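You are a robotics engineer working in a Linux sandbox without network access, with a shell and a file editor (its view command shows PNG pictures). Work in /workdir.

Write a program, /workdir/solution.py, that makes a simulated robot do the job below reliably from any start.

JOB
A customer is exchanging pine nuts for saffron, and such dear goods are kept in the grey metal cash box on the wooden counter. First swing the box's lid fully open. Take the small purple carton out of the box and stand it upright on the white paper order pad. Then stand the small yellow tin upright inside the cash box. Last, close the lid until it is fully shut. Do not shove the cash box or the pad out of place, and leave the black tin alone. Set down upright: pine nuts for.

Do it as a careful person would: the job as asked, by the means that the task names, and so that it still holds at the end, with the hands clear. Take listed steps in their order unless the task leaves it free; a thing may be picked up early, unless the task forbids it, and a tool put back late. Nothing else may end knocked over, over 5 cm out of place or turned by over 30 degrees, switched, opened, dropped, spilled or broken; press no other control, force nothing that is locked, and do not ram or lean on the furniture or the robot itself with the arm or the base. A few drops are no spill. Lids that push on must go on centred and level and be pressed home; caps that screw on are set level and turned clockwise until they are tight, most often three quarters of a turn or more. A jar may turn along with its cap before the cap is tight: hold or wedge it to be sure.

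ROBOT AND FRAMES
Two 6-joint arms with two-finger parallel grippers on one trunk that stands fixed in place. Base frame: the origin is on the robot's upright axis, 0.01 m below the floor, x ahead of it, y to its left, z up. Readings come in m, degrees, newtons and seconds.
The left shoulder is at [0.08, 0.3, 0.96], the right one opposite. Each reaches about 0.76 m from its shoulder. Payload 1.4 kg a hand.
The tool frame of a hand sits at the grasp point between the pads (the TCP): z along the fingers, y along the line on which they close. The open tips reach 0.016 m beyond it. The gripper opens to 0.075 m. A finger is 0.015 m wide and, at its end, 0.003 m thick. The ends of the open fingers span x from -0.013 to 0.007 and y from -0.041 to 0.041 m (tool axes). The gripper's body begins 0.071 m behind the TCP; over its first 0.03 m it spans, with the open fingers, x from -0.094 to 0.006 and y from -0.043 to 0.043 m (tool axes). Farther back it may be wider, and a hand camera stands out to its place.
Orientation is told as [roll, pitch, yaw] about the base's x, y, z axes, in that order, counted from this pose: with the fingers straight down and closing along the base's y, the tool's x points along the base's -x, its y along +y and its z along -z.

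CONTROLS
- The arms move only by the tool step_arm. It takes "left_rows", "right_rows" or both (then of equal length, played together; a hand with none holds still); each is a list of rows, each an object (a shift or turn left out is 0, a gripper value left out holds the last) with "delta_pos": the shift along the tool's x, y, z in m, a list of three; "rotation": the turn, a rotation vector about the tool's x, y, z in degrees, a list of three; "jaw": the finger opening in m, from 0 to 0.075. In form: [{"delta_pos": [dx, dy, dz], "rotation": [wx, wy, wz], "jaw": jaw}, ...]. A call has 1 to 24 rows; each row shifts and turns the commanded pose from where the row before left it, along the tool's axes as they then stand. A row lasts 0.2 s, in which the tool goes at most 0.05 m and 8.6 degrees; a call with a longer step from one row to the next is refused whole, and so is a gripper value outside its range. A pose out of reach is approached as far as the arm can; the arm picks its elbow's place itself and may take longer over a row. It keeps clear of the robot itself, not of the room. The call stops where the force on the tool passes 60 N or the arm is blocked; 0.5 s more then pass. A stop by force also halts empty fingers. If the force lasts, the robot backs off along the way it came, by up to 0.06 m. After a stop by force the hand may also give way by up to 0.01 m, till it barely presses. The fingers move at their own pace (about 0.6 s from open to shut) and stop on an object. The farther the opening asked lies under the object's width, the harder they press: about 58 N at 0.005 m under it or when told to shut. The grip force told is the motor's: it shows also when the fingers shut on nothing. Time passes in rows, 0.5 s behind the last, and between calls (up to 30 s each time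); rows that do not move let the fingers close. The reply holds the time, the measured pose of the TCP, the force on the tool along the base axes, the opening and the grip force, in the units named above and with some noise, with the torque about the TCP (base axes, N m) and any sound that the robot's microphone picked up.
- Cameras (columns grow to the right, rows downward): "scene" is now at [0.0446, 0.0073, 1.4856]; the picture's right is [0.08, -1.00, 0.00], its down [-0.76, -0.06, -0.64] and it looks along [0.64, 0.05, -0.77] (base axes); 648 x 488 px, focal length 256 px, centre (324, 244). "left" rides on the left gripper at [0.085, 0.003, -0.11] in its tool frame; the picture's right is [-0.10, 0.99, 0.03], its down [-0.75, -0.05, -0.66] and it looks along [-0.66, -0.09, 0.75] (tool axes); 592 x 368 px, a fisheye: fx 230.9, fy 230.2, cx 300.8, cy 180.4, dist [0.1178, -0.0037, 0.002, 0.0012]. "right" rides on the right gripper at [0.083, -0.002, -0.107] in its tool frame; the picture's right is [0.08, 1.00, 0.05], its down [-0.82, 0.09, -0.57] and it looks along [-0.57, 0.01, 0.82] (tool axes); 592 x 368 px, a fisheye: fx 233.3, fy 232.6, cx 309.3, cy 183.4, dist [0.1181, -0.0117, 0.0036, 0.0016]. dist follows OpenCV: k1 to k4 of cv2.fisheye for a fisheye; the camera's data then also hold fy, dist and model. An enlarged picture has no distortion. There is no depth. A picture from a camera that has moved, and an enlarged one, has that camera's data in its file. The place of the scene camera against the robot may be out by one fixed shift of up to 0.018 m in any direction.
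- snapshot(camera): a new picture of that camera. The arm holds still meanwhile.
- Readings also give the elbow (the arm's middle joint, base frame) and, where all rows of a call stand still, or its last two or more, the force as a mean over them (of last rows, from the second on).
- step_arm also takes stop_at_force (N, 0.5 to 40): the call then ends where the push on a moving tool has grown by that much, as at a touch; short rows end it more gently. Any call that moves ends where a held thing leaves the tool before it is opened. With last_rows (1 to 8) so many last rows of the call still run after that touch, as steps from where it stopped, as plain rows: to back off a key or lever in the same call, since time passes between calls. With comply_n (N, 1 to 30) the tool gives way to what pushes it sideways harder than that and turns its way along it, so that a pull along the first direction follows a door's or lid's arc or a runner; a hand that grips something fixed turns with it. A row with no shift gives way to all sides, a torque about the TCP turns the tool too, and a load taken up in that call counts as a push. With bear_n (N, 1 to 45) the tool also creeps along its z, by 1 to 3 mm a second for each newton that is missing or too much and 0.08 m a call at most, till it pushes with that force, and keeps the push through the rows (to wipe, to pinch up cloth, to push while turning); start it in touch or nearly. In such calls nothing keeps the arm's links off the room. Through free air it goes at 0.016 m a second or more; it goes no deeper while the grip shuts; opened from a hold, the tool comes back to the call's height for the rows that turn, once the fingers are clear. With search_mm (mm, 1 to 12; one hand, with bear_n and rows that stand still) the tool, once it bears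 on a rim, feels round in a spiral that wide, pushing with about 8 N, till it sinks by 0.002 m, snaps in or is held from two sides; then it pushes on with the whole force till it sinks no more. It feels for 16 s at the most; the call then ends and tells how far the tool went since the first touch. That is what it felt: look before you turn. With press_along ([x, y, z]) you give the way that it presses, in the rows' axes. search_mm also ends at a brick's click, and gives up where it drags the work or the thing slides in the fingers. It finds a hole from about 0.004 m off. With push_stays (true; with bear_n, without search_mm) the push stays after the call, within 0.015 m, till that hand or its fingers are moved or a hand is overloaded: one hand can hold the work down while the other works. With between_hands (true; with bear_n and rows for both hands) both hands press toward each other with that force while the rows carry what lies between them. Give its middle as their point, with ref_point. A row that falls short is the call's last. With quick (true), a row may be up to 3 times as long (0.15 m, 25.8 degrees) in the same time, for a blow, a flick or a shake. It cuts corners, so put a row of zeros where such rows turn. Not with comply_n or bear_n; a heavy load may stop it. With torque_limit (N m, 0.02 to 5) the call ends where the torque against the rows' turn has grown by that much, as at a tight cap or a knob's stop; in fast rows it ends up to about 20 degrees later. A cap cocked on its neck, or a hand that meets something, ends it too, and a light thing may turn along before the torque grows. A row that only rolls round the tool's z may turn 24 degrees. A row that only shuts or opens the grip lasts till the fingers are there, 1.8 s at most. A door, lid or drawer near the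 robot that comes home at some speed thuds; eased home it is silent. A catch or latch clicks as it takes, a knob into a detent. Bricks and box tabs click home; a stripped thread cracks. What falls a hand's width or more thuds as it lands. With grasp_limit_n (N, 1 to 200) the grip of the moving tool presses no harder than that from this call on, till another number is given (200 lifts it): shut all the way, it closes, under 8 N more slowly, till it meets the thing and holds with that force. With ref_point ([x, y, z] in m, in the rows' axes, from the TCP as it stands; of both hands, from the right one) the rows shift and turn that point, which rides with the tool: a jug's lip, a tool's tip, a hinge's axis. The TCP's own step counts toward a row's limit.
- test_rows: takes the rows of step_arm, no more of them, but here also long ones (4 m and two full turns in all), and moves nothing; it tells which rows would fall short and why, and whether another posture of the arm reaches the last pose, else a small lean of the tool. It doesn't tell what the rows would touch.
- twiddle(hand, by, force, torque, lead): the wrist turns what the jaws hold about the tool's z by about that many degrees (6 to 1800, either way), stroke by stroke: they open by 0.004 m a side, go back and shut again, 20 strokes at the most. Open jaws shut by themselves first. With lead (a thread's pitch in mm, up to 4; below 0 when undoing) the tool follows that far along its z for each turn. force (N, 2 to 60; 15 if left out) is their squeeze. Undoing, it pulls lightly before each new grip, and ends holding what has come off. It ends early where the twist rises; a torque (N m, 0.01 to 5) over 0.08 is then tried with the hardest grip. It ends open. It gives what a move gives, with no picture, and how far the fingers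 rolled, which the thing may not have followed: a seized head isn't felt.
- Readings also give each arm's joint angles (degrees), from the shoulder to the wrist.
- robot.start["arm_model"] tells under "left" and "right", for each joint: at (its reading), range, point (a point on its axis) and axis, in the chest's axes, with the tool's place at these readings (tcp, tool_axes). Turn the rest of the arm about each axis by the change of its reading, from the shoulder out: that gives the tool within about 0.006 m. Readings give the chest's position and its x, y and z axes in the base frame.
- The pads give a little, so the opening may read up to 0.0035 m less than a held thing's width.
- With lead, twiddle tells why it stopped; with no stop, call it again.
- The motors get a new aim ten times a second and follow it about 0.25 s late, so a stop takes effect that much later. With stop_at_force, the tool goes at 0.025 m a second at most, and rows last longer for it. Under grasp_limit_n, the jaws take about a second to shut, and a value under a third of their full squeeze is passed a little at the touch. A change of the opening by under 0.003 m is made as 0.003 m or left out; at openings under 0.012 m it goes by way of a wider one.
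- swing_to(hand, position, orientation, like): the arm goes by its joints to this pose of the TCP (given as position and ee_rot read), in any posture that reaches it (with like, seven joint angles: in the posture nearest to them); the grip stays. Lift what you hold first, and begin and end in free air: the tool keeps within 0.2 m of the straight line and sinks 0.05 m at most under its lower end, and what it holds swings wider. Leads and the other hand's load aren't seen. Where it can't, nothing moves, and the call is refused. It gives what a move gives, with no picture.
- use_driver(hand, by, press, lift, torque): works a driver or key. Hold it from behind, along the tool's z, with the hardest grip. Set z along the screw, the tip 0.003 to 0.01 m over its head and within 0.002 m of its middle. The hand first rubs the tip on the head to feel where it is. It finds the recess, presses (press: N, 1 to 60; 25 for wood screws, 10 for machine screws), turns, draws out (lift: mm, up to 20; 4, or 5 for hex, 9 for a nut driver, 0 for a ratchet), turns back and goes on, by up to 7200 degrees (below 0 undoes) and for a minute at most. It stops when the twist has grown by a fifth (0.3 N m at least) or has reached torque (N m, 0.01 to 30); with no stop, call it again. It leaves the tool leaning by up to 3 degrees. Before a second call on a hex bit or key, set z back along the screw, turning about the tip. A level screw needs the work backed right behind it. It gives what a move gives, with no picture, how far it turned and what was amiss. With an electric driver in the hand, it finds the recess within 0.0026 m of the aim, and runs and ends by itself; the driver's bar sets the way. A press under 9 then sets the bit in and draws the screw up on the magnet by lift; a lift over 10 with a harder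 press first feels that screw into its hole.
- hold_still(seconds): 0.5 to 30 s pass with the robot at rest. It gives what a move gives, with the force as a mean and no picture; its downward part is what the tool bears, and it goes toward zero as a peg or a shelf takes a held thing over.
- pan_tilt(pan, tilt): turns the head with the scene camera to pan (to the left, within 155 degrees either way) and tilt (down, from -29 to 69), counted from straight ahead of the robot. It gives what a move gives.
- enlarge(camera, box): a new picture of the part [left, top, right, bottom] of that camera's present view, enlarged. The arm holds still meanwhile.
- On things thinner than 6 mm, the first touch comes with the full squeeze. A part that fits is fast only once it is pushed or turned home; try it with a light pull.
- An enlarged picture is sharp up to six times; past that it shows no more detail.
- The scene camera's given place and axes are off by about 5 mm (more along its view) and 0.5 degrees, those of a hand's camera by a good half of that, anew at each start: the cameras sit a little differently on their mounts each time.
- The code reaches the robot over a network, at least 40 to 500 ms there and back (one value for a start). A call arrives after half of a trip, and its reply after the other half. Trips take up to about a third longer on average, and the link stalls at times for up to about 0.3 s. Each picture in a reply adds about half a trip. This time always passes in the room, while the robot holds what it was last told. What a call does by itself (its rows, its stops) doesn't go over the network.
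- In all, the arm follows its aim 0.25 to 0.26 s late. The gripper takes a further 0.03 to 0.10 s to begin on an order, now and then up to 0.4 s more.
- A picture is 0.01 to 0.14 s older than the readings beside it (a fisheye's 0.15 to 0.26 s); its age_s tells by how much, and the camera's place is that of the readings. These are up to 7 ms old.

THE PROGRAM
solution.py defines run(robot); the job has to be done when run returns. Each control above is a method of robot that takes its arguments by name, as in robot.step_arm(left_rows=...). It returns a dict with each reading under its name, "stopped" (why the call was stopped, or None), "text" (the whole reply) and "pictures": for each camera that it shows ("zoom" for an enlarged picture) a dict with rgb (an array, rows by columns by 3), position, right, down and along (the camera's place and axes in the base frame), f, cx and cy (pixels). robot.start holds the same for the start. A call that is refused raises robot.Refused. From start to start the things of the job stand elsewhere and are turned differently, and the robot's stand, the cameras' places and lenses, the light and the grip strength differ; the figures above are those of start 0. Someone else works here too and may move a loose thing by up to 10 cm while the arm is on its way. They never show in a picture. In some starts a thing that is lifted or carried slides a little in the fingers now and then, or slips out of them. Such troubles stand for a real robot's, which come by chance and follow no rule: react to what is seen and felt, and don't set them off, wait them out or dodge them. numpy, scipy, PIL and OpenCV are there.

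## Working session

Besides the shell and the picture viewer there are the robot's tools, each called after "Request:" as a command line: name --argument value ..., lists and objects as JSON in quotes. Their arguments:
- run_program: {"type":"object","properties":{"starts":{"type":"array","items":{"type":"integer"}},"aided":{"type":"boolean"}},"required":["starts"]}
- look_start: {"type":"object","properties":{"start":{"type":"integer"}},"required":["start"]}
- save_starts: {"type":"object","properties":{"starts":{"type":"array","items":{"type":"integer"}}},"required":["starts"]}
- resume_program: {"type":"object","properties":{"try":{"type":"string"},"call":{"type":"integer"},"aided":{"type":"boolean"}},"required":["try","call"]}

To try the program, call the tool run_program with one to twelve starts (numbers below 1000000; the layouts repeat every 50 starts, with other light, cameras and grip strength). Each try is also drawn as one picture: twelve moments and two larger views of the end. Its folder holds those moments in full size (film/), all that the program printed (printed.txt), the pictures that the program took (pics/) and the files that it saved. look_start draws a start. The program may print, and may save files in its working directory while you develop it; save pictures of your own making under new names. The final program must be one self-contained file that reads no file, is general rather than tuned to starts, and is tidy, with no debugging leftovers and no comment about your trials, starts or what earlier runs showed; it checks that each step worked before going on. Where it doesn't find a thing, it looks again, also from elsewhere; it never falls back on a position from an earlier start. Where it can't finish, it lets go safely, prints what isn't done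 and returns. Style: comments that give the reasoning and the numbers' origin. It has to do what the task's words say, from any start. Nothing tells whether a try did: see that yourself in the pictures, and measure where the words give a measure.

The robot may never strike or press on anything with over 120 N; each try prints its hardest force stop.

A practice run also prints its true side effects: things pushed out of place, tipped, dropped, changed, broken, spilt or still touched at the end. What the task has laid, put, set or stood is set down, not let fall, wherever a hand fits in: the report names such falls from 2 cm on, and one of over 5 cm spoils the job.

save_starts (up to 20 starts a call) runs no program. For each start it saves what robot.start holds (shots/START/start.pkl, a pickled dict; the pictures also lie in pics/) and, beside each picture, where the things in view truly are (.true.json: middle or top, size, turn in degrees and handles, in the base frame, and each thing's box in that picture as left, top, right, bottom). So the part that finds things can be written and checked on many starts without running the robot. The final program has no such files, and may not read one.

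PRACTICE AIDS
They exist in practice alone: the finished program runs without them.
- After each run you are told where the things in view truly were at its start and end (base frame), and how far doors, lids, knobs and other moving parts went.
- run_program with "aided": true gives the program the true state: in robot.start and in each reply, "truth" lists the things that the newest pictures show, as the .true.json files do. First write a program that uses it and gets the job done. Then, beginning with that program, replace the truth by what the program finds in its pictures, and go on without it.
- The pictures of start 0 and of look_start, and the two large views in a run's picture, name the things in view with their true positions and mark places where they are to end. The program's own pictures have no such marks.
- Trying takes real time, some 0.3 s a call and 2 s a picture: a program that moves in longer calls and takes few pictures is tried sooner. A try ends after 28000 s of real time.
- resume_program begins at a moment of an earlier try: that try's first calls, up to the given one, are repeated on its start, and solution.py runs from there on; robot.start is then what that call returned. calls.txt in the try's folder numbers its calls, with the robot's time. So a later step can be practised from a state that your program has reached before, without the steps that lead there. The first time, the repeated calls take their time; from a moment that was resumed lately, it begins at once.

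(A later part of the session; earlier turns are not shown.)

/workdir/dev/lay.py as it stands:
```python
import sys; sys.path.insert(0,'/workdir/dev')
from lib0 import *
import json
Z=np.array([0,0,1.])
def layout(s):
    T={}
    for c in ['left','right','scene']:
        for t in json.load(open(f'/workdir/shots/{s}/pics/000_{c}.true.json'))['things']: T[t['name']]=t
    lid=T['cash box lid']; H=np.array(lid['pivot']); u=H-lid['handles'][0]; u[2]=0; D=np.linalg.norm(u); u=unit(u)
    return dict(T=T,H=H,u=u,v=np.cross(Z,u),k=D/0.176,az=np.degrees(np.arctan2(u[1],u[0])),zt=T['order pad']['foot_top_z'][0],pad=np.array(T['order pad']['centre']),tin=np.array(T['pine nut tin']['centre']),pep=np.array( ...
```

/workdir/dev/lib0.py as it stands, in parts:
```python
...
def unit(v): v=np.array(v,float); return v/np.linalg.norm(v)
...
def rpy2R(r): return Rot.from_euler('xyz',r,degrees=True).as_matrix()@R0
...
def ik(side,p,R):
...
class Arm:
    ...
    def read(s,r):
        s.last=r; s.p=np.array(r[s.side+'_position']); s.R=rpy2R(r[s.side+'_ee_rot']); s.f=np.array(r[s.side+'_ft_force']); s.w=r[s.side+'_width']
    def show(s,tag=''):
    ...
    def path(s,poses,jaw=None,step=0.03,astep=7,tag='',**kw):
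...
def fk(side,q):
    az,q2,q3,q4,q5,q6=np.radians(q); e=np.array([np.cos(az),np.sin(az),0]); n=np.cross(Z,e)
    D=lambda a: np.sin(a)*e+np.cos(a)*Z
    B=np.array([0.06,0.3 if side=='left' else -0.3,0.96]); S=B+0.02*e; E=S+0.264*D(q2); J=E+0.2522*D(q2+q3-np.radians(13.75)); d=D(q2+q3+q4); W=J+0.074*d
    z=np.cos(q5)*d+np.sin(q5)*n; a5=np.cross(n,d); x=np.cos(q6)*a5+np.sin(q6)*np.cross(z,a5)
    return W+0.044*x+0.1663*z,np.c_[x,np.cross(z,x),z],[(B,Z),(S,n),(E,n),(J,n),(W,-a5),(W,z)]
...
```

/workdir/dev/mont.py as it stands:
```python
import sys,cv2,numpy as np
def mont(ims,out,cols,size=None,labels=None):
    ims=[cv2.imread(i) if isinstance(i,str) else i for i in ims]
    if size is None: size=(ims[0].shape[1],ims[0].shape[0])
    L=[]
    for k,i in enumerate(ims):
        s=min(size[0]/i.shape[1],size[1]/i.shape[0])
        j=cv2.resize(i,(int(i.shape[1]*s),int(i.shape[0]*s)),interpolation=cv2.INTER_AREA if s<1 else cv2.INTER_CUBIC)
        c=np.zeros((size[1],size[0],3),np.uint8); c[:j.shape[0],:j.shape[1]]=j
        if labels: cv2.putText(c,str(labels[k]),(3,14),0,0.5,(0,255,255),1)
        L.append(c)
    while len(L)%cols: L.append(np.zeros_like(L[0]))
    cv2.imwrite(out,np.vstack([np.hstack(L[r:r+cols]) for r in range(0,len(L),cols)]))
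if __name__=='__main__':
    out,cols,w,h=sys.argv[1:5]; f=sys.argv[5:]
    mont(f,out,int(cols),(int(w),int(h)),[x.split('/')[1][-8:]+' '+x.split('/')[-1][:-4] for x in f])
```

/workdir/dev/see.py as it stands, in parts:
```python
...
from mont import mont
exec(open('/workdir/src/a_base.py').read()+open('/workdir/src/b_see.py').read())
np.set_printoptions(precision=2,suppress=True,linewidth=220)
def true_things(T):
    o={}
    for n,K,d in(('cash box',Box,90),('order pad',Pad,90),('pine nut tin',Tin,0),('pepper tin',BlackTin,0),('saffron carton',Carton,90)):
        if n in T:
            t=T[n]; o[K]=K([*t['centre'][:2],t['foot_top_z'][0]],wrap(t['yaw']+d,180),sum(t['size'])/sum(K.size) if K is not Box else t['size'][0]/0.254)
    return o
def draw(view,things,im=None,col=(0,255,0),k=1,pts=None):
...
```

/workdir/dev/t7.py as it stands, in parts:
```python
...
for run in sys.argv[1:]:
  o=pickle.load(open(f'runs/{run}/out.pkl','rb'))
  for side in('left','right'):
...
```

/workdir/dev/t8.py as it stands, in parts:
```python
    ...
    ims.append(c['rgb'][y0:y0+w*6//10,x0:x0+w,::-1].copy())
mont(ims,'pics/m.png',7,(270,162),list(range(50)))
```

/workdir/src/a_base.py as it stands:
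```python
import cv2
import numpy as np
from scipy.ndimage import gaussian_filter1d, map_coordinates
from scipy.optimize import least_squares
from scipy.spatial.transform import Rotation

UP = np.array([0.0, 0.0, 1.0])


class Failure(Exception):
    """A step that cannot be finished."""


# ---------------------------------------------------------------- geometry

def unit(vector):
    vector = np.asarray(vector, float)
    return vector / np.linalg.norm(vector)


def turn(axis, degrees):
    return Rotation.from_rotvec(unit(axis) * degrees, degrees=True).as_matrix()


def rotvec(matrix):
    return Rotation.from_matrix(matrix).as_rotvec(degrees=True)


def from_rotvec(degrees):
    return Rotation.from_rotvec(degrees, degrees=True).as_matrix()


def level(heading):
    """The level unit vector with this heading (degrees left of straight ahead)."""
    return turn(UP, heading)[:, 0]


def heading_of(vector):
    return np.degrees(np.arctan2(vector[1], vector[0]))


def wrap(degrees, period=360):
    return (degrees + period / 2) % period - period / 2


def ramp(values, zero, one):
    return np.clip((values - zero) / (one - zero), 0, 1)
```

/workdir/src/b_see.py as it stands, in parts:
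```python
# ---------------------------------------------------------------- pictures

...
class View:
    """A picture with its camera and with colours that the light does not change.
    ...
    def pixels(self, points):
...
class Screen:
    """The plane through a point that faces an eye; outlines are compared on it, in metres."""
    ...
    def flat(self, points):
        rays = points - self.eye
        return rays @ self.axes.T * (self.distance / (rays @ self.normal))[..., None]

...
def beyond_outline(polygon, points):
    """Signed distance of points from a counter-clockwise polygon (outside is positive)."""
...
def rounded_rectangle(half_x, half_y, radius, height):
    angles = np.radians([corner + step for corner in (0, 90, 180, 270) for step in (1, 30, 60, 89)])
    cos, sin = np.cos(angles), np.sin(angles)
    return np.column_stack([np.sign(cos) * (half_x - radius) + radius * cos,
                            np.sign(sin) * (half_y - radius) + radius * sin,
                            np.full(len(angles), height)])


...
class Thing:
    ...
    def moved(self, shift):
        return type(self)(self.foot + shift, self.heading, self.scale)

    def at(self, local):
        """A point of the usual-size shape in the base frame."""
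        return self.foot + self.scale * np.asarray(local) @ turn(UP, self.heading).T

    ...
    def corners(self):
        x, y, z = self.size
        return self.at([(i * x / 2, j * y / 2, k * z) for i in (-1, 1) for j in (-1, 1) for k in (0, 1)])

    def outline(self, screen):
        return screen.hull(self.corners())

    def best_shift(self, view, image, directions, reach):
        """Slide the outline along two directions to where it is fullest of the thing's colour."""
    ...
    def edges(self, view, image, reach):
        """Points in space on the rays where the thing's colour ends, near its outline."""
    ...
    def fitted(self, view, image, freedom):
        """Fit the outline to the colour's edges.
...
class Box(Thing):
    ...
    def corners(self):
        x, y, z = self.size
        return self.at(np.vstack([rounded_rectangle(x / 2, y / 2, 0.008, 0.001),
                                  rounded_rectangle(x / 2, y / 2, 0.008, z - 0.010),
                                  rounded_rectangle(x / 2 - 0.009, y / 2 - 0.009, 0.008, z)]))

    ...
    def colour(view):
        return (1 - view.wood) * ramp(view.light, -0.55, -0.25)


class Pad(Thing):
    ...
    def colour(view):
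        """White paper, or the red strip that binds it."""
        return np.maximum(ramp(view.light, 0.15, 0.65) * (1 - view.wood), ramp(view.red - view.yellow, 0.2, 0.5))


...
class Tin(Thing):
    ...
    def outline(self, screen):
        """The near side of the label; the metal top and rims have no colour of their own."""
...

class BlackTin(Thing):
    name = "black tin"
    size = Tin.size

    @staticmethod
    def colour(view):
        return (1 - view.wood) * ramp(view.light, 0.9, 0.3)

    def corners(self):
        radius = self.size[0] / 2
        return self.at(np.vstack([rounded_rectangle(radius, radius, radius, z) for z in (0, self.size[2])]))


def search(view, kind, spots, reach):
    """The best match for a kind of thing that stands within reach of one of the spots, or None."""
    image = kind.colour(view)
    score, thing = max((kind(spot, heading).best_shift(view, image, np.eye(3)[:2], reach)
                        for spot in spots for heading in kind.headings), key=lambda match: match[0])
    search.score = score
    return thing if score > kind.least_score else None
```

```bash
cd /workdir; cat > dev/t11.py <<'EOF'
from see import *
import lib0
from lib0 import ik,fk,rpy2R
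def collect(run,side,ims):
    o=pickle.load(open(f'runs/{run}/out.pkl','rb')); V=[]
    TT=true_things({t['name']:t for t in o[1][1]['truth']})
    for n,r,c in o:
        if n!='own'+side: continue
        v=View(c); obs=[]; fits=[]; E=[]
        for K in(Box,Pad,Tin):
            t=TT[K]; u,w=v.pixels(t.corners())
            if (np.min(u)<20 or u.max()>570 or w.min()<2 or w.max()>360) and K is not Box: continue
            im=K.colour(v); sc,t1=t.best_shift(v,im,Screen(v.eye,t.middle).axes,0.05)
            t1,share=t1.fitted(v,im,(0.02,0.02,0.02,5,1e-5))
            if sc>0.5 and share>0.5:
                e=t1.edges(v,im,0.005); obs.append((t,e)); fits.append(t1); E.append(e)
        im=draw(v,[TT[K] for K in(Box,Pad,Tin)],col=(255,0,0)); ims.append(draw(v,fits,im,pts=np.vstack(E) if E else None)[::-1,::-1].copy())
        p=np.array(r[side+'_position']);R=rpy2R(r[side+'_ee_rot'])
        V.append((ik(side,p,R),p,R,v,obs))
    return V
ims=[]
for run in sys.argv[1:]:
  for side in('left','right'):
    V=collect(run,side,ims)
    def pose(x,q):
        p,R,ax=fk(side,q); G=p-0.12*R[:,2]-0.035*R[:,0]
        tau=np.array([np.cross(G-o_,-UP)@a for o_,a in ax])
        return fk(side,q+x[:6]+tau*np.r_[0,x[12],x[13],x[14],x[14],x[14]])[:2]
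    def res(x,fl):
        out=[]
        for q,p0,R0,v,obs in V:
            p,R=pose(x,q); eye=p+R@(R0.T@(v.eye-p0)+x[9:12]/1000); D=R@from_rotvec(x[6:9])@R0.T
            for t,e in obs:
                s=Screen(eye,t.middle); out.append(beyond_outline(t.outline(s),s.flat(eye+(e[::3]-v.eye)@D.T))*1000)
        return np.r_[np.concatenate(out),5*np.r_[x[:6]/3,x[6:9]/0.3,x[9:12]/2,x[12:]/(10 if fl else 1e-3)]]
    for fl in(0,1):
        s=least_squares(res,np.zeros(15),args=(fl,),loss='soft_l1',f_scale=3); r=s.fun[:-15]
        print(run,side,'n',len(r),'med',np.median(abs(res(np.zeros(15),0)[:-15])).round(1),'->',np.median(abs(r)).round(2),np.percentile(abs(r),90).round(2),s.x)
    for q,p0,R0,v,obs in V:
        p,R=pose(s.x,q); print('    dp',((p-p0)*1000).round(0),'dR',rotvec(R@R0.T).round(1),'tool',rotvec(R0.T@R).round(1),len(obs))
mont(ims[:14],'pics/m.png',4,(444,276))
EOF
python dev/t11.py 022_start3 022_start14
```

```text
022_start3 left n 220 med 8.8 -> 1.33 4.2 [-1.36  0.18 -0.63 -1.37  2.31  1.02  0.34 -0.69  0.01 -0.83 -0.07 -0.33  0.   -0.   -0.  ]
022_start3 left n 220 med 8.8 -> 1.14 4.11 [-1.26 -1.93  1.36 -2.69  1.98  0.66  0.25 -0.62 -0.   -0.96  0.13 -0.83  2.97  0.43 -3.89]
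    dp [ 4. -7.  2.] dR [ 0.6 -2.8 -0.6] tool [-1.2 -2.1  1.6] 2
    dp [ 3. -7.  3.] dR [ 0.5 -2.7 -0.8] tool [ 0.  -2.7  0.9] 1
    dp [ 4. -5. -0.] dR [ 0.9 -3.1 -1.1] tool [-2.   0.3  2.7] 2
    dp [ 1. -8.  3.] dR [ 0.3 -2.7  0. ] tool [-1.  -2.   1.5] 0
    dp [-4. -0.  8.] dR [-0.9 -2.6  0.4] tool [ 2.8 -0.3 -0.4] 0
    dp [-1. -3.  6.] dR [-0.7 -2.7  0.1] tool [-0.  -2.8 -0.1] 1
    dp [-5.  0.  7.] dR [-1.2 -2.2  0.3] tool [-2.5  0.1 -0.7] 1
022_start3 right n 184 med 4.9 -> 0.95 4.67 [ 0.93  1.91 -1.59  0.59 -0.97 -3.03 -0.02 -0.04 -0.08  2.03  1.91 -1.03  0.   -0.   -0.  ]
022_start3 right n 184 med 4.9 -> 0.93 3.88 [ 1.17 -0.68  1.48 -0.66 -1.12 -2.71  0.03 -0.   -0.05  2.12  0.63 -0.69  4.22 -4.49 -1.41]
    dp [ 1.  6. -9.] dR [-2.4 -0.8  2.8] tool [ 0.5  0.5 -3.7] 1
    dp [-0.  6. -8.] dR [-2.7 -0.2  2.9] tool [ 0.6 -0.2 -3.9] 2
    dp [ 3.  6. -7.] dR [-1.4 -1.5  3. ] tool [-0.3  1.1 -3.5] 0
    dp [  1.   8. -10.] dR [-2.6 -1.2  1.8] tool [ 0.1  0.5 -3.4] 0
    dp [-3.  5.  2.] dR [-2.5 -1.2  1.1] tool [ 0.5 -0.1 -3. ] 1
    dp [-1.  4. -0.] dR [-2.5 -1.3  1.6] tool [ 0.  -0.6 -3.2] 1
    dp [-2.  5. -0.] dR [-2.4 -1.3  1.1] tool [-0.7  0.1 -2.8] 1
022_start14 left n 247 med 7.9 -> 1.9 3.92 [  0.26   0.3    0.41   0.78   1.62  -1.96  -0.57  -0.03   0.03   2.85  -0.84 -10.33  -0.    -0.    -0.  ]
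022_start14 left n 247 med 7.9 -> 1.71 3.64 [  0.27   1.7    0.98   1.01   1.53  -1.81  -0.77  -0.01   0.04   3.3   -1.47 -12.33  -2.95  -2.14  -8.08]
    dp [ 1.  6. -6.] dR [0.8 1.  2.6] tool [-1.7  1.2 -2. ] 2
    dp [ 2.  6. -6.] dR [1.  0.3 2.5] tool [-2.2  0.3 -1.5] 1
    dp [-1.  6. -8.] dR [1.7 2.1 2.3] tool [ 0.1  2.1 -2.8] 1
    dp [ 2.  5. -6.] dR [-0.   1.1  2.6] tool [-1.7  0.9 -2. ] 0
    dp [ 5.  5. -6.] dR [-0.4  0.9  2.4] tool [-0.8 -2.  -1.3] 0
    dp [ 3.  4. -7.] dR [0.1 0.5 2.5] tool [-2.2  0.5 -1.3] 1
    dp [ 1.  6. -7.] dR [0.  0.3 2.3] tool [ 0.3  2.2 -0.9] 2
022_start14 right n 26 med 10.7 -> 1.0 2.15 [ 3.01 -0.93  0.53  0.71 -2.74 -0.04  0.01 -0.02 -0.    0.21  0.01 -0.09 -0.    0.    0.  ]
022_start14 right n 26 med 10.7 -> 0.92 2.16 [ 2.99 -0.6   0.62  0.68 -2.28 -0.23  0.01 -0.01 -0.    0.19  0.01 -0.07 -2.91  1.97  0.2 ]
    dp [-17.  11.   7.] dR [-1.7 -1.   1.9] tool [ 0.6 -0.  -2.7] 0
    dp [-17.   9.   8.] dR [-1.8 -1.2  2.1] tool [ 0.3 -1.2 -2.7] 1
    dp [-15.   9.   3.] dR [-2.1 -0.8  2.4] tool [-0.4  1.9 -2.6] 0
    dp [-20.  15.   7.] dR [-1.3 -0.8  1.3] tool [-0.2  0.1 -2. ] 0
    dp [-15.   3.   1.] dR [-1.2 -0.8  1.1] tool [ 0.5 -0.5 -1.6] 0
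    dp [-15.   3.  -0.] dR [-1.4 -0.8  1.3] tool [-0.3 -0.4 -2. ] 0
    dp [-14.   5.  -4.] dR [-1.3 -0.3  1. ] tool [ 0.1  0.5 -1.6] 0
```

View /workdir/pics/m.png

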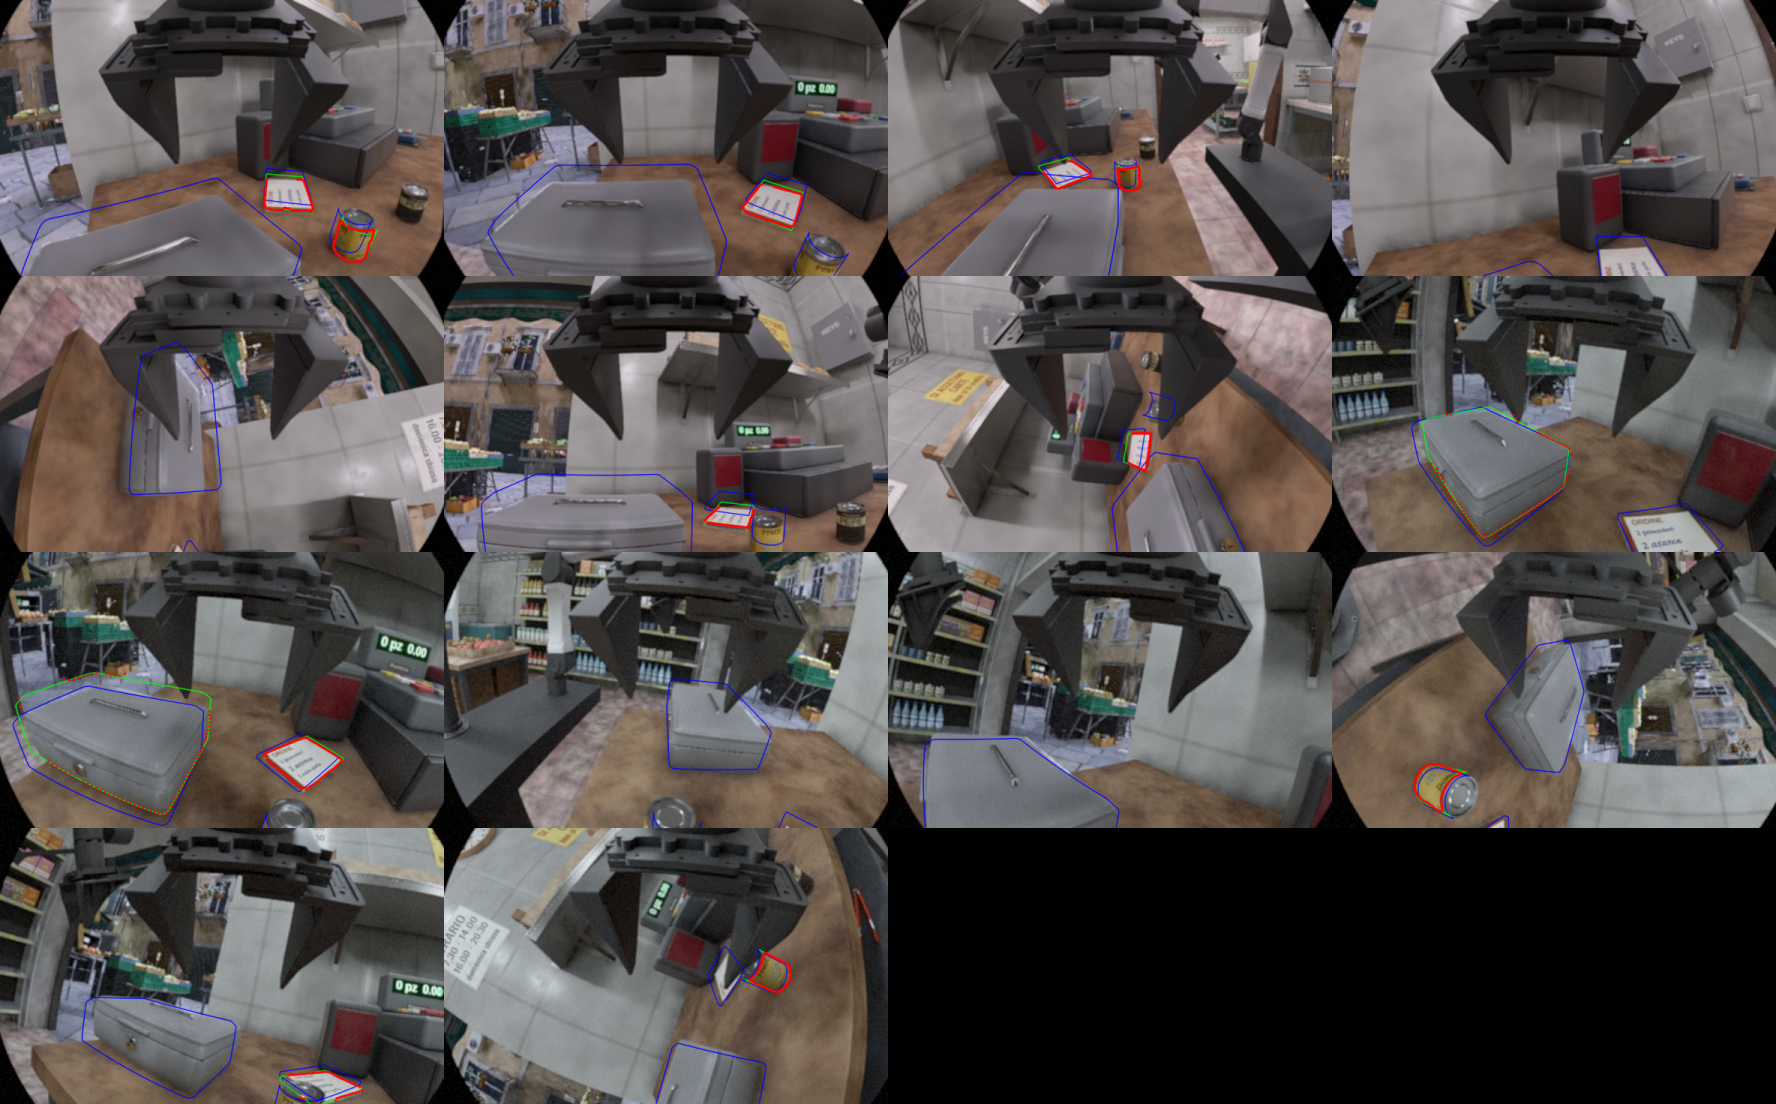

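```bash
cd /workdir; cat > src/c_arm.py <<'EOF'
# ---------------------------------------------------------------- arms

OPEN = 0.075                # widest opening of the jaws
TIP = 0.016                 # the fingertips lie this far beyond the TCP
HAND_DOWN = np.diag([-1.0, 1.0, -1.0])


def hand_axes(heading, tilt, roll=0):
    """Tool axes with the fingers raised by tilt from straight down toward heading.

    With no roll the jaws close level and the camera hangs under the hand; with
    a roll of 90 degrees either way one finger lies above the other.
    """
    return turn(UP, heading) @ turn([0, 1, 0], -tilt) @ HAND_DOWN @ turn(UP, roll)


class Arm:
    """One arm: its kinematics, the pose it was told (aim) and the pose it reads."""

    # Lengths and joint ranges as robot.start["arm_model"] gives them. The elbow
    # is straight at 13.75 degrees and is kept 8 degrees short of that.
    SHOULDER, UPPER, FORE, WRIST, KINK = 0.02, 0.264, 0.2522, 0.074, 13.75
    TOOL = np.array([0.044, 0.0, 0.1663])
    LOWEST = np.array([-100, -60, 22, -88, -88, -118])
    HIGHEST = np.array([100, 100, 175, 88, 88, 118])
    # N m per radian: the motors' torque against the joints' lag behind the aim.
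    STIFFNESS = np.array([80, 80, 80, 10, 10, 10])

    def __init__(self, robot, side):
        self.robot, self.side = robot, side
        self.outward = 1 if side == "left" else -1
        self.base = np.array([0.06, 0.3 * self.outward, 0.96])
        self.heard = ""
        self.read(robot.start)
        self.aim, self.aim_axes = self.position, self.axes

    def read(self, reply):
        self.position = np.array(reply[f"{self.side}_position"])
        self.axes = Rotation.from_euler("xyz", reply[f"{self.side}_ee_rot"], degrees=True).as_matrix() @ HAND_DOWN
        self.width = reply[f"{self.side}_width"]
        self.heard += "".join(line for line in reply["text"].splitlines() if line.startswith("heard"))

    def joints(self, position, axes):
        """The joint angles for a pose of the TCP; out of reach, those of the straight arm."""
        wrist = position - axes @ self.TOOL - self.base
        out, across = level(heading_of(wrist)), level(heading_of(wrist) + 90)
        thumb, fingers = axes[:, 0], axes[:, 2]
        link = unit(fingers - (fingers @ across) * across)
        square = np.cross(across, link)
        far, high = (wrist - self.WRIST * link) @ out - self.SHOULDER, wrist[2] - self.WRIST * link[2]
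        bend = np.arccos(np.clip((far ** 2 + high ** 2 - self.UPPER ** 2 - self.FORE ** 2)
                                 / (2 * self.UPPER * self.FORE), -1, 1))
        shoulder = heading_of((high, far)) - heading_of((self.UPPER + self.FORE * np.cos(bend),
                                                         self.FORE * np.sin(bend)))
        elbow = np.degrees(bend) + self.KINK
        return np.array([heading_of(wrist), shoulder, elbow,
                         heading_of((link[2], link @ out)) % 360 - shoulder - elbow,
                         np.degrees(np.arcsin(fingers @ across)),
                         heading_of((square @ thumb, np.cross(square, thumb) @ fingers))])

    def pose(self, joints):
        """The pose of the TCP at these joint angles."""
        out, across = level(joints[0]), level(joints[0] + 90)
        upper, fore, link = (turn(across, angle) @ UP for angle in np.cumsum(joints[1:4]) - [0, self.KINK, 0])
        square = np.cross(across, link)
        fingers = turn(square, -joints[4]) @ link
        thumb = turn(fingers, joints[5]) @ square
        axes = np.column_stack([thumb, np.cross(fingers, thumb), fingers])
        wrist = self.base + self.SHOULDER * out + self.UPPER * upper + self.FORE * fore + self.WRIST * link
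        return wrist + axes @ self.TOOL, axes

    def slack(self, poses):
        """How many degrees the joints stay from their limits in all of the poses."""
        joints = np.array([self.joints(*pose) for pose in poses])
        return np.minimum(joints - self.LOWEST, self.HIGHEST - joints).min()

    def pushing(self, position, axes, force):
        """The aim at which the soft joints exert a force while the hand stays in this pose."""
        joints = self.joints(position, axes)
        levers = np.array([self.pose(joints + step)[0] - self.pose(joints)[0] for step in 0.01 * np.eye(6)])
        return self.pose(joints + np.degrees(levers @ force / np.radians(0.01) / self.STIFFNESS))

    def follow(self, poses, step=0.03, jaw=None, **options):
        """Lead the aim through the poses, step metres a row. False if the robot stopped the move."""
        rows, longest_turn = [], 25.5 if options.get("quick") else 8
        for position, axes in poses:
            start, start_axes = self.aim, self.aim_axes
            whole_turn = rotvec(start_axes.T @ axes)
            count = int(max(np.linalg.norm(position - start) / step, np.linalg.norm(whole_turn) / longest_turn)) + 1
            for done in range(count):
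                now = start_axes @ from_rotvec(whole_turn * done / count)
                rows.append({"delta_pos": ((position - start) @ now / count).tolist(),
                             "rotation": (whole_turn / count).tolist(),
                             **({} if jaw is None else {"jaw": float(jaw)})})
            self.aim, self.aim_axes = position, axes
        for first in range(0, len(rows), 24):
            reply = self.robot.step_arm(**{f"{self.side}_rows": rows[first:first + 24]}, **options)
            self.read(reply)
            if reply["stopped"]:
                self.aim, self.aim_axes = self.position, self.axes
                return False
        return True

    def move(self, position, axes=None, **options):
        return self.follow([(position, self.aim_axes if axes is None else axes)], **options)

    def shift(self, by, **options):
        return self.move(self.aim + by, **options)

    def set_jaws(self, opening, **options):
        return self.move(self.aim, jaw=opening, **options)

    def settle(self, position, tolerance=0.002, along=np.eye(3)):
        """Work off the joints' friction until the hand reads the position."""
        for _ in range(5):
            miss = along.T @ along @ (position - self.position)
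            if np.linalg.norm(miss) < tolerance or not self.shift(np.clip(miss, -0.006, 0.006), step=0.004):
                break

    def feel(self, direction, limit, step):
        """Creep on until the hand stays behind its aim; True if it met something within limit.

        The force reading drowns in the joints' friction, but the position is
        steady to 0.1 mm. The move before must have gone the same way, so that
        the friction is already taken up.
        """
        least = (self.aim - self.position) @ direction
        for _ in range(round(limit / step)):
            self.shift(step * direction)
            lag = (self.aim - self.position) @ direction
            if lag - least > 1.2 * step:
                return True
            least = min(least, lag)
        return False

    def travel(self, position, axes, **options):
        """Go to a pose through free air, by the joints, never lower than the lower end."""
        start, end = self.joints(self.aim, self.aim_axes), self.joints(position, axes)
        floor = min(self.aim[2], position[2])
        poses = [self.pose(joints) for joints in np.linspace(start, end, int(abs(end - start).max() / 6) + 2)[1:]]
        done = self.follow([(np.maximum(point, [-9, -9, floor]), turned) for point, turned in poses], **options)
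        # Friction accounts for 1 cm at most. Beyond that the robot has cut the move short and
        # taken the pose it reached as its aim.
        if np.linalg.norm(self.aim - self.position) > 0.02:
            self.aim, self.aim_axes = self.position, self.axes
            return False
        return done

    def park(self):
        """Rise clear of the counter and swing out of the head camera's sight."""
        position = self.base + [0.22, 0.13 * self.outward, 0.16]
        if self.aim[2] < position[2] - 0.06:
            back = -0.02 * level(heading_of(self.aim - self.base))
            self.shift(back + (position[2] - 0.04 - self.aim[2]) * UP)
        self.travel(position, hand_axes(30 * self.outward, 30), step=0.045)

    def look(self):
        # A hand camera's picture is up to 0.26 s older than its pose: let the arm come to rest.
        self.read(self.robot.hold_still(seconds=0.5))
        return View(self.robot.snapshot(camera=self.side)["pictures"][self.side])


EOF
python - <<'EOF'
import re
s=open('/workdir/src/b_see.py').read()
i=s.index('class BlackTin'); j=s.index('def search(')
s=s[:i]+'''class Lock(Thing):
    """The brass disc in the middle of the box's front wall, just under the lid's lip."""

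    size = (0.020, 0.020, 0.020)

    @staticmethod
    def colour(view):
        return ramp(view.red + view.yellow, 0.12, 0.4)

    def corners(self):
        radius = self.size[2] / 2
        return self.at(rounded_rectangle(radius, radius, radius, 0)[:, ::-1] + [0, 0, radius])


'''+s[j:]
open('/workdir/src/b_see.py','w').write(s)
EOF
cat > src/d_job.py <<'EOF'
# ---------------------------------------------------------------- the job

COUNTER = 0.90
HINGE = (0.0855, 0, 0.055)
LOCK = (-0.083, 0, 0.040)
RIM = 0.168


class Lid:
    """Where a hand must be to carry the lid of a box on its lower finger."""

    def __init__(self, box, arm, heading, roll, side=0.0):
        self.box, self.arm, self.heading, self.roll, self.side = box, arm, heading, roll, side

    def directions(self, angle):
        """Along the lid away from the hinge, and the way in which it opens."""
        swing = turn(level(self.box.heading + 90), angle)
        return swing @ -level(self.box.heading), swing @ UP

    def rim(self, angle):
        return self.box.at(np.add(HINGE, (0, self.side, 0))) + RIM * self.box.scale * self.directions(angle)[0]

    def hand(self, point, tilt, opening=OPEN, depth=0.0):
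        """The pose that has the lower pad at the point, depth short of the fingertip."""
        axes = hand_axes(self.heading, tilt, self.roll)
        return point + (depth - TIP) * axes[:, 2] + opening / 2 * axes[:, 1] * np.sign(axes[2, 1]), axes

    def bearing(self, angle, pose, inward=0.0):
        outward, opening = self.directions(angle)
        return self.arm.pushing(*pose, 2.3 * np.cos(np.radians(angle + 15)) * opening - inward * outward)


class Job:
    def __init__(self, robot):
        self.robot = robot
        self.left, self.right = Arm(robot, "left"), Arm(robot, "right")

    def overview(self):
        return View(self.robot.snapshot(camera="scene")["pictures"]["scene"])

    def close_up(self, view, point, width):
        rows, columns = view.light.shape
        half = np.array([1, rows / columns]) * view.picture["f"] * width / 2 / np.linalg.norm(point - view.eye)
        middle = np.clip(view.pixels(point), half, [columns, rows] - half)
        box = [int(edge) for edge in (*(middle - half), *(middle + half))]
        return View(self.robot.enlarge(camera="scene", box=box)["pictures"]["zoom"], view)

    def find(self, kind, view):
        spots = [(x, y, COUNTER) for x in np.arange(0.33, 0.8, 0.12) for y in np.arange(-0.5, 0.3, 0.12)]
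        thing = search(view, kind, spots, 0.06)
        near = self.close_up(view, thing.middle, max(kind.size) + 0.25)
        thing, share = thing.fitted(near, kind.colour(near), (0.02, 0.02, 1e-5, 10, 0.04))
        note(kind.name, near, thing, share)
        return thing

    def sight_lock(self, box):
        view = self.left.look()
        lock = Lock(box.at(LOCK) - 0.01 * box.scale * UP, box.heading, box.scale)
        score, seen = lock.best_shift(view, Lock.colour(view), np.array([level(box.heading + 90), UP]), 0.05)
        note("lock", view, seen, score)
        return box.moved(seen.foot - lock.foot)

    def open_lid(self, box):
        arm, ahead = self.left, level(box.heading)

        def arc(lid, angles):
            return [lid.bearing(angle, lid.hand(lid.rim(angle), np.interp(angle, (15, 70), (75, 95))), 1.5)
                    for angle in angles]

        def ease(lid):
            poses = arc(lid, (0, 20, 40, 60, 75)) + [lid.hand(lid.rim(0) - 0.04 * ahead - 0.035 * UP, 75)]
            return min(arm.slack(poses), 25) - 0.6 * abs(lid.heading - box.heading)

        lid = max((Lid(box, arm, box.heading + skew, roll) for skew in (0, -10, -20) for roll in (-90, 90)), key=ease)
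        say("lid plan", lid.heading - box.heading, lid.roll, ease(lid))
        arm.travel(*lid.hand(lid.rim(0) - 0.045 * ahead + 0.07 * UP, 75), jaw=OPEN)
        arm.move(*lid.hand(lid.rim(0) - 0.045 * ahead + 0.01 * UP, 75))
        lid.box = self.sight_lock(lid.box)
        start, axes = lid.hand(lid.rim(0) - 0.035 * UP, 75)
        arm.move(start - 0.04 * ahead)
        arm.move(start - 0.022 * ahead, step=0.005)
        touched = arm.feel(ahead, 0.05, 0.002)
        lid.box = lid.box.moved((arm.position - start) @ ahead * ahead)
        say("touched", touched, (arm.position - start) * 1000)
        lid.box = self.sight_lock(lid.box)
        top = (arm.aim + 0.149 * unit(UP + 0.04 * ahead), axes)
        arm.follow([top] + arc(lid, [17]), step=0.15, quick=True)
        say("flick", (arm.position - arm.aim) * 1000)
        note("flick", arm.look(), None, 0)
        for angles in ((22, 26, 30), (35, 40, 45), (50, 55, 60), (65, 70), (75,), (80,), (85,), (90,), (95, 100)):
            if arm.slack(arc(lid, angles)) < 0:
                break
            arm.follow(arc(lid, angles), step=0.01)
            say("arc", angles[-1], (arm.position - arm.aim) * 1000, arm.heard)
        arm.shift(-0.08 * ahead)
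        arm.park()
        return lid.box

    def close_lid(self, box):
        arm = self.left

        def tilt(angle):
            return np.interp(angle, (0, 30, 65, 105), (80, 85, 105, 88))

        def pinched(lid, angles):
            return [lid.hand(lid.rim(angle), tilt(angle), 0, 0.017) for angle in angles]

        def carried(lid, angles):
            return [lid.bearing(angle, lid.hand(lid.rim(angle), tilt(angle), OPEN, 0.022)) for angle in angles]

        def ease(lid):
            low = lid.hand(lid.rim(0), tilt(0), OPEN, -0.03)
            poses = pinched(lid, (105, 65)) + carried(lid, (60, 30, 5)) + [low]
            return min(arm.slack(poses), 15) - 0.4 * abs(lid.heading - box.heading)

        lid = max((Lid(box, arm, box.heading + skew, roll, 0.07) for skew in (0, -10, -20, -30) for roll in (-90, 90)),
                  key=ease)
        say("close plan", lid.heading - box.heading, lid.roll, ease(lid))
        position, axes = pinched(lid, [105])[0]
        arm.travel(position - 0.07 * axes[:, 2], axes, jaw=0.06)
        arm.move(position, step=0.01)
        arm.settle(position)
        note("pinch", arm.look(), None, 0)
        arm.set_jaws(0, grasp_limit_n=10)
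        say("pinched", arm.width)
        for angles in ((100, 95, 90), (85, 80, 75), (70, 65, 60)):
            arm.follow(pinched(lid, angles), step=0.008)
            say("pull", angles[-1], (arm.position - arm.aim) * 1000, arm.width)
        for opening in (0.02, 0.045, OPEN):
            arm.move(*lid.hand(lid.rim(60), tilt(60), opening, 0.022), jaw=opening, step=0.008)
            say("opening", opening)
        note("carry", arm.look(), None, 0)
        arm.heard = ""
        for angles in ((55, 50, 45), (40, 35, 30), (25, 20, 15), (10, 5, 3)):
            arm.follow(carried(lid, angles), step=0.01)
            say("lower", angles[-1], (arm.position - arm.aim) * 1000, arm.heard)
        note("low", arm.look(), None, 0)
        arm.move(*lid.hand(lid.rim(3), tilt(0), OPEN, -0.03), step=0.004)
        say("out", arm.heard)
        arm.park()

    def do(self):
        self.right.park()
        self.left.park()
        self.robot.pan_tilt(pan=-8, tilt=50)
        view = self.overview()
        note("all", view, None, 0)
        box, pad, tin = (self.find(kind, view) for kind in (Box, Pad, Tin))
        felt = self.open_lid(box)
        view = self.overview()
        note("open", self.close_up(view, box.middle + 0.05 * UP, 0.5), box, 0)
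        self.find(Carton, view)
        self.close_lid(felt)


def run(robot):
    Job(robot).do()
EOF
cat > dev/dbg.py <<'EOF'


import pickle as _pk, traceback as _tb
np.set_printoptions(precision=3, suppress=True, linewidth=200)
_OUT, _T, _N, _LOG = [], {}, [0], []
def _state():
    l, b = _T.get('cash box lid'), _T.get('cash box')
    if not l or not b: return ''
    _T.setdefault('_b0', b); d = (np.array(b['centre']) - _T['_b0']['centre']) * 1000
    s = f"lid {l['now']} box {d[0]:.0f},{d[1]:.0f} y{b['yaw'] - _T['_b0']['yaw']:.0f} t{b['tilt']}"
    for n in ('saffron carton', 'pine nut tin'):
        if n in _T:
            t = _T[n]; k = (t['centre'], t['tilt'], t['yaw'])
            if _T.get('_' + n) != k: s += f" {n.split()[-1]} {t['centre']} t{t['tilt']} y{t['yaw']:.0f}"
            _T['_' + n] = k
    return s
def say(*a):
    _LOG.append(f'#{_N[0]} ' + ' '.join(str(np.round(x, 3 if abs(x).max() < 2 else 1)) if isinstance(x, np.ndarray) else f'{x:.4g}' if isinstance(x, float) else str(x) for x in a) + ' || ' + _state())
def note(tag, view, thing, score):
    _OUT.append(dict(tag=tag, picture=view.picture, grey=view.grey, n=_N[0], truth=dict(_T), thing=thing and (type(thing).__name__, thing.foot, thing.heading, thing.scale)))
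    if thing: say('see', tag, thing.foot, float(thing.heading), float(thing.scale), 'score', float(score))
class _Wrap:
    def __init__(s, robot): s.robot, s.start, s.Refused = robot, robot.start, robot.Refused; s.take(robot.start)
    def take(s, r): _T.update({t['name']: t for t in r.get('truth', []) if 'centre' in t})
    def __getattr__(s, name):
        def f(**kw):
            r = getattr(s.robot, name)(**kw); _N[0] += 1; s.take(r)
            h = [l for l in r['text'].splitlines() if l.startswith('heard')]
            if r.get('stopped') or h: say('!!', r.get('stopped'), h)
            return r
        return f
_run = run
def run(robot):
    try: _run(_Wrap(robot))
    except Exception: _tb.print_exc(); _LOG.append(_tb.format_exc())
    finally:
        say('end'); _pk.dump(_OUT, open('out.pkl', 'wb')); open('log.txt', 'w').write('\n'.join(_LOG) + '\n')
EOF
cat > dev/build.sh <<'EOF'
cd /workdir; cat src/[a-z]_*.py dev/dbg.py > solution.py; python -c "import ast;ast.parse(open('solution.py').read())"
EOF
cat > dev/w.py <<'EOF'
from see import *
import see
o=pickle.load(open(f'runs/{sys.argv[1]}/out.pkl','rb')); cols=int(sys.argv[2]); I=[int(a) for a in sys.argv[3:]] or range(len(o)); ims=[]
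for i in I:
    e=o[i]; v=View(e['picture']); t=e['thing'] and getattr(see,e['thing'][0])(*e['thing'][1:])
    im=draw(v,[t]); ims.append(im[::-1,::-1].copy() if v.eye[2]<1.4 else im)
w=min(592,1700//cols); mont(ims,'pics/m.png',cols,(w,int(w*0.68)),[f"{i} {o[i]['tag']}" for i in I])
EOF
sh dev/build.sh; python - <<'EOF'
import sys,pickle; sys.path.insert(0,'/workdir'); sys.path.insert(0,'/workdir/dev')
from solution import *
import lib0
class Rb: start=pickle.load(open('/workdir/shots/0/start.pkl','rb'))
a=Arm(Rb,'left'); Q=hand_axes(-11,85,-90); p=np.array([0.41,0.078,0.97]); q=a.joints(p,Q); print(q,lib0.ik('left',p,Q),a.pose(q)[0]-p,abs(a.pose(q)[1]-Q).max(), a.pushing(p,Q,4*UP)[0]-p)
print(a.joints(a.base+[0.22,0.13,0.16],hand_axes(30,30)))
for s in range(50):
    Rb.start=pickle.load(open(f'/workdir/shots/{s}/start.pkl','rb'))
    for side in('left','right'):
        a=Arm(Rb,side); p=a.aim-0.02*level(heading_of(a.aim-a.base)); p[2]=1.08
        if s<12: print(s,side,a.aim,a.slack([(a.aim,a.axes)]).round(),a.slack([(p,a.axes)]).round())
EOF
```

```text
[-36.939   9.734 159.    -73.177  25.833 -92.428] [-36.939   9.734 159.    -73.177  25.833 -92.428] [-0. -0.  0.] 1.3877787807814457e-16 [ 0.003 -0.002  0.038]
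[ 30.703 -13.287  85.163  78.126  -0.352   0.609]
0 left [0.397 0.303 0.886] 28.0 -18.0
0 right [ 0.307 -0.303  0.884] 35.0 -10.0
1 left [0.398 0.301 0.886] 28.0 -18.0
1 right [ 0.293 -0.376  0.884] 35.0 -11.0
2 left [0.306 0.3   0.884] 34.0 -11.0
2 right [ 0.306 -0.3    0.884] 35.0 -11.0
3 left [0.302 0.298 0.891] 32.0 -12.0
3 right [ 0.291 -0.377  0.884] 34.0 -11.0
4 left [0.397 0.299 0.885] 28.0 -18.0
4 right [ 0.306 -0.298  0.884] 35.0 -11.0
5 left [0.306 0.303 1.033] 0.0 -11.0
5 right [ 0.235 -0.46   1.034] -0.0 -11.0
6 left [0.306 0.303 1.033] 0.0 -11.0
6 right [ 0.238 -0.461  1.034] 0.0 -11.0
7 left [0.396 0.301 0.885] 28.0 -18.0
7 right [ 0.308 -0.298  0.885] 35.0 -10.0
8 left [0.306 0.303 1.033] 0.0 -11.0
8 right [ 0.237 -0.461  1.034] 0.0 -11.0
9 left [0.398 0.301 0.885] 28.0 -18.0
9 right [ 0.3   -0.246  0.884] 35.0 -11.0
10 left [0.311 0.3   1.034] 2.0 -9.0
10 right [ 0.238 -0.462  1.034] 0.0 -11.0
11 left [0.398 0.3   0.893] 27.0 -18.0
11 right [ 0.4   -0.303  0.887] 27.0 -19.0
```

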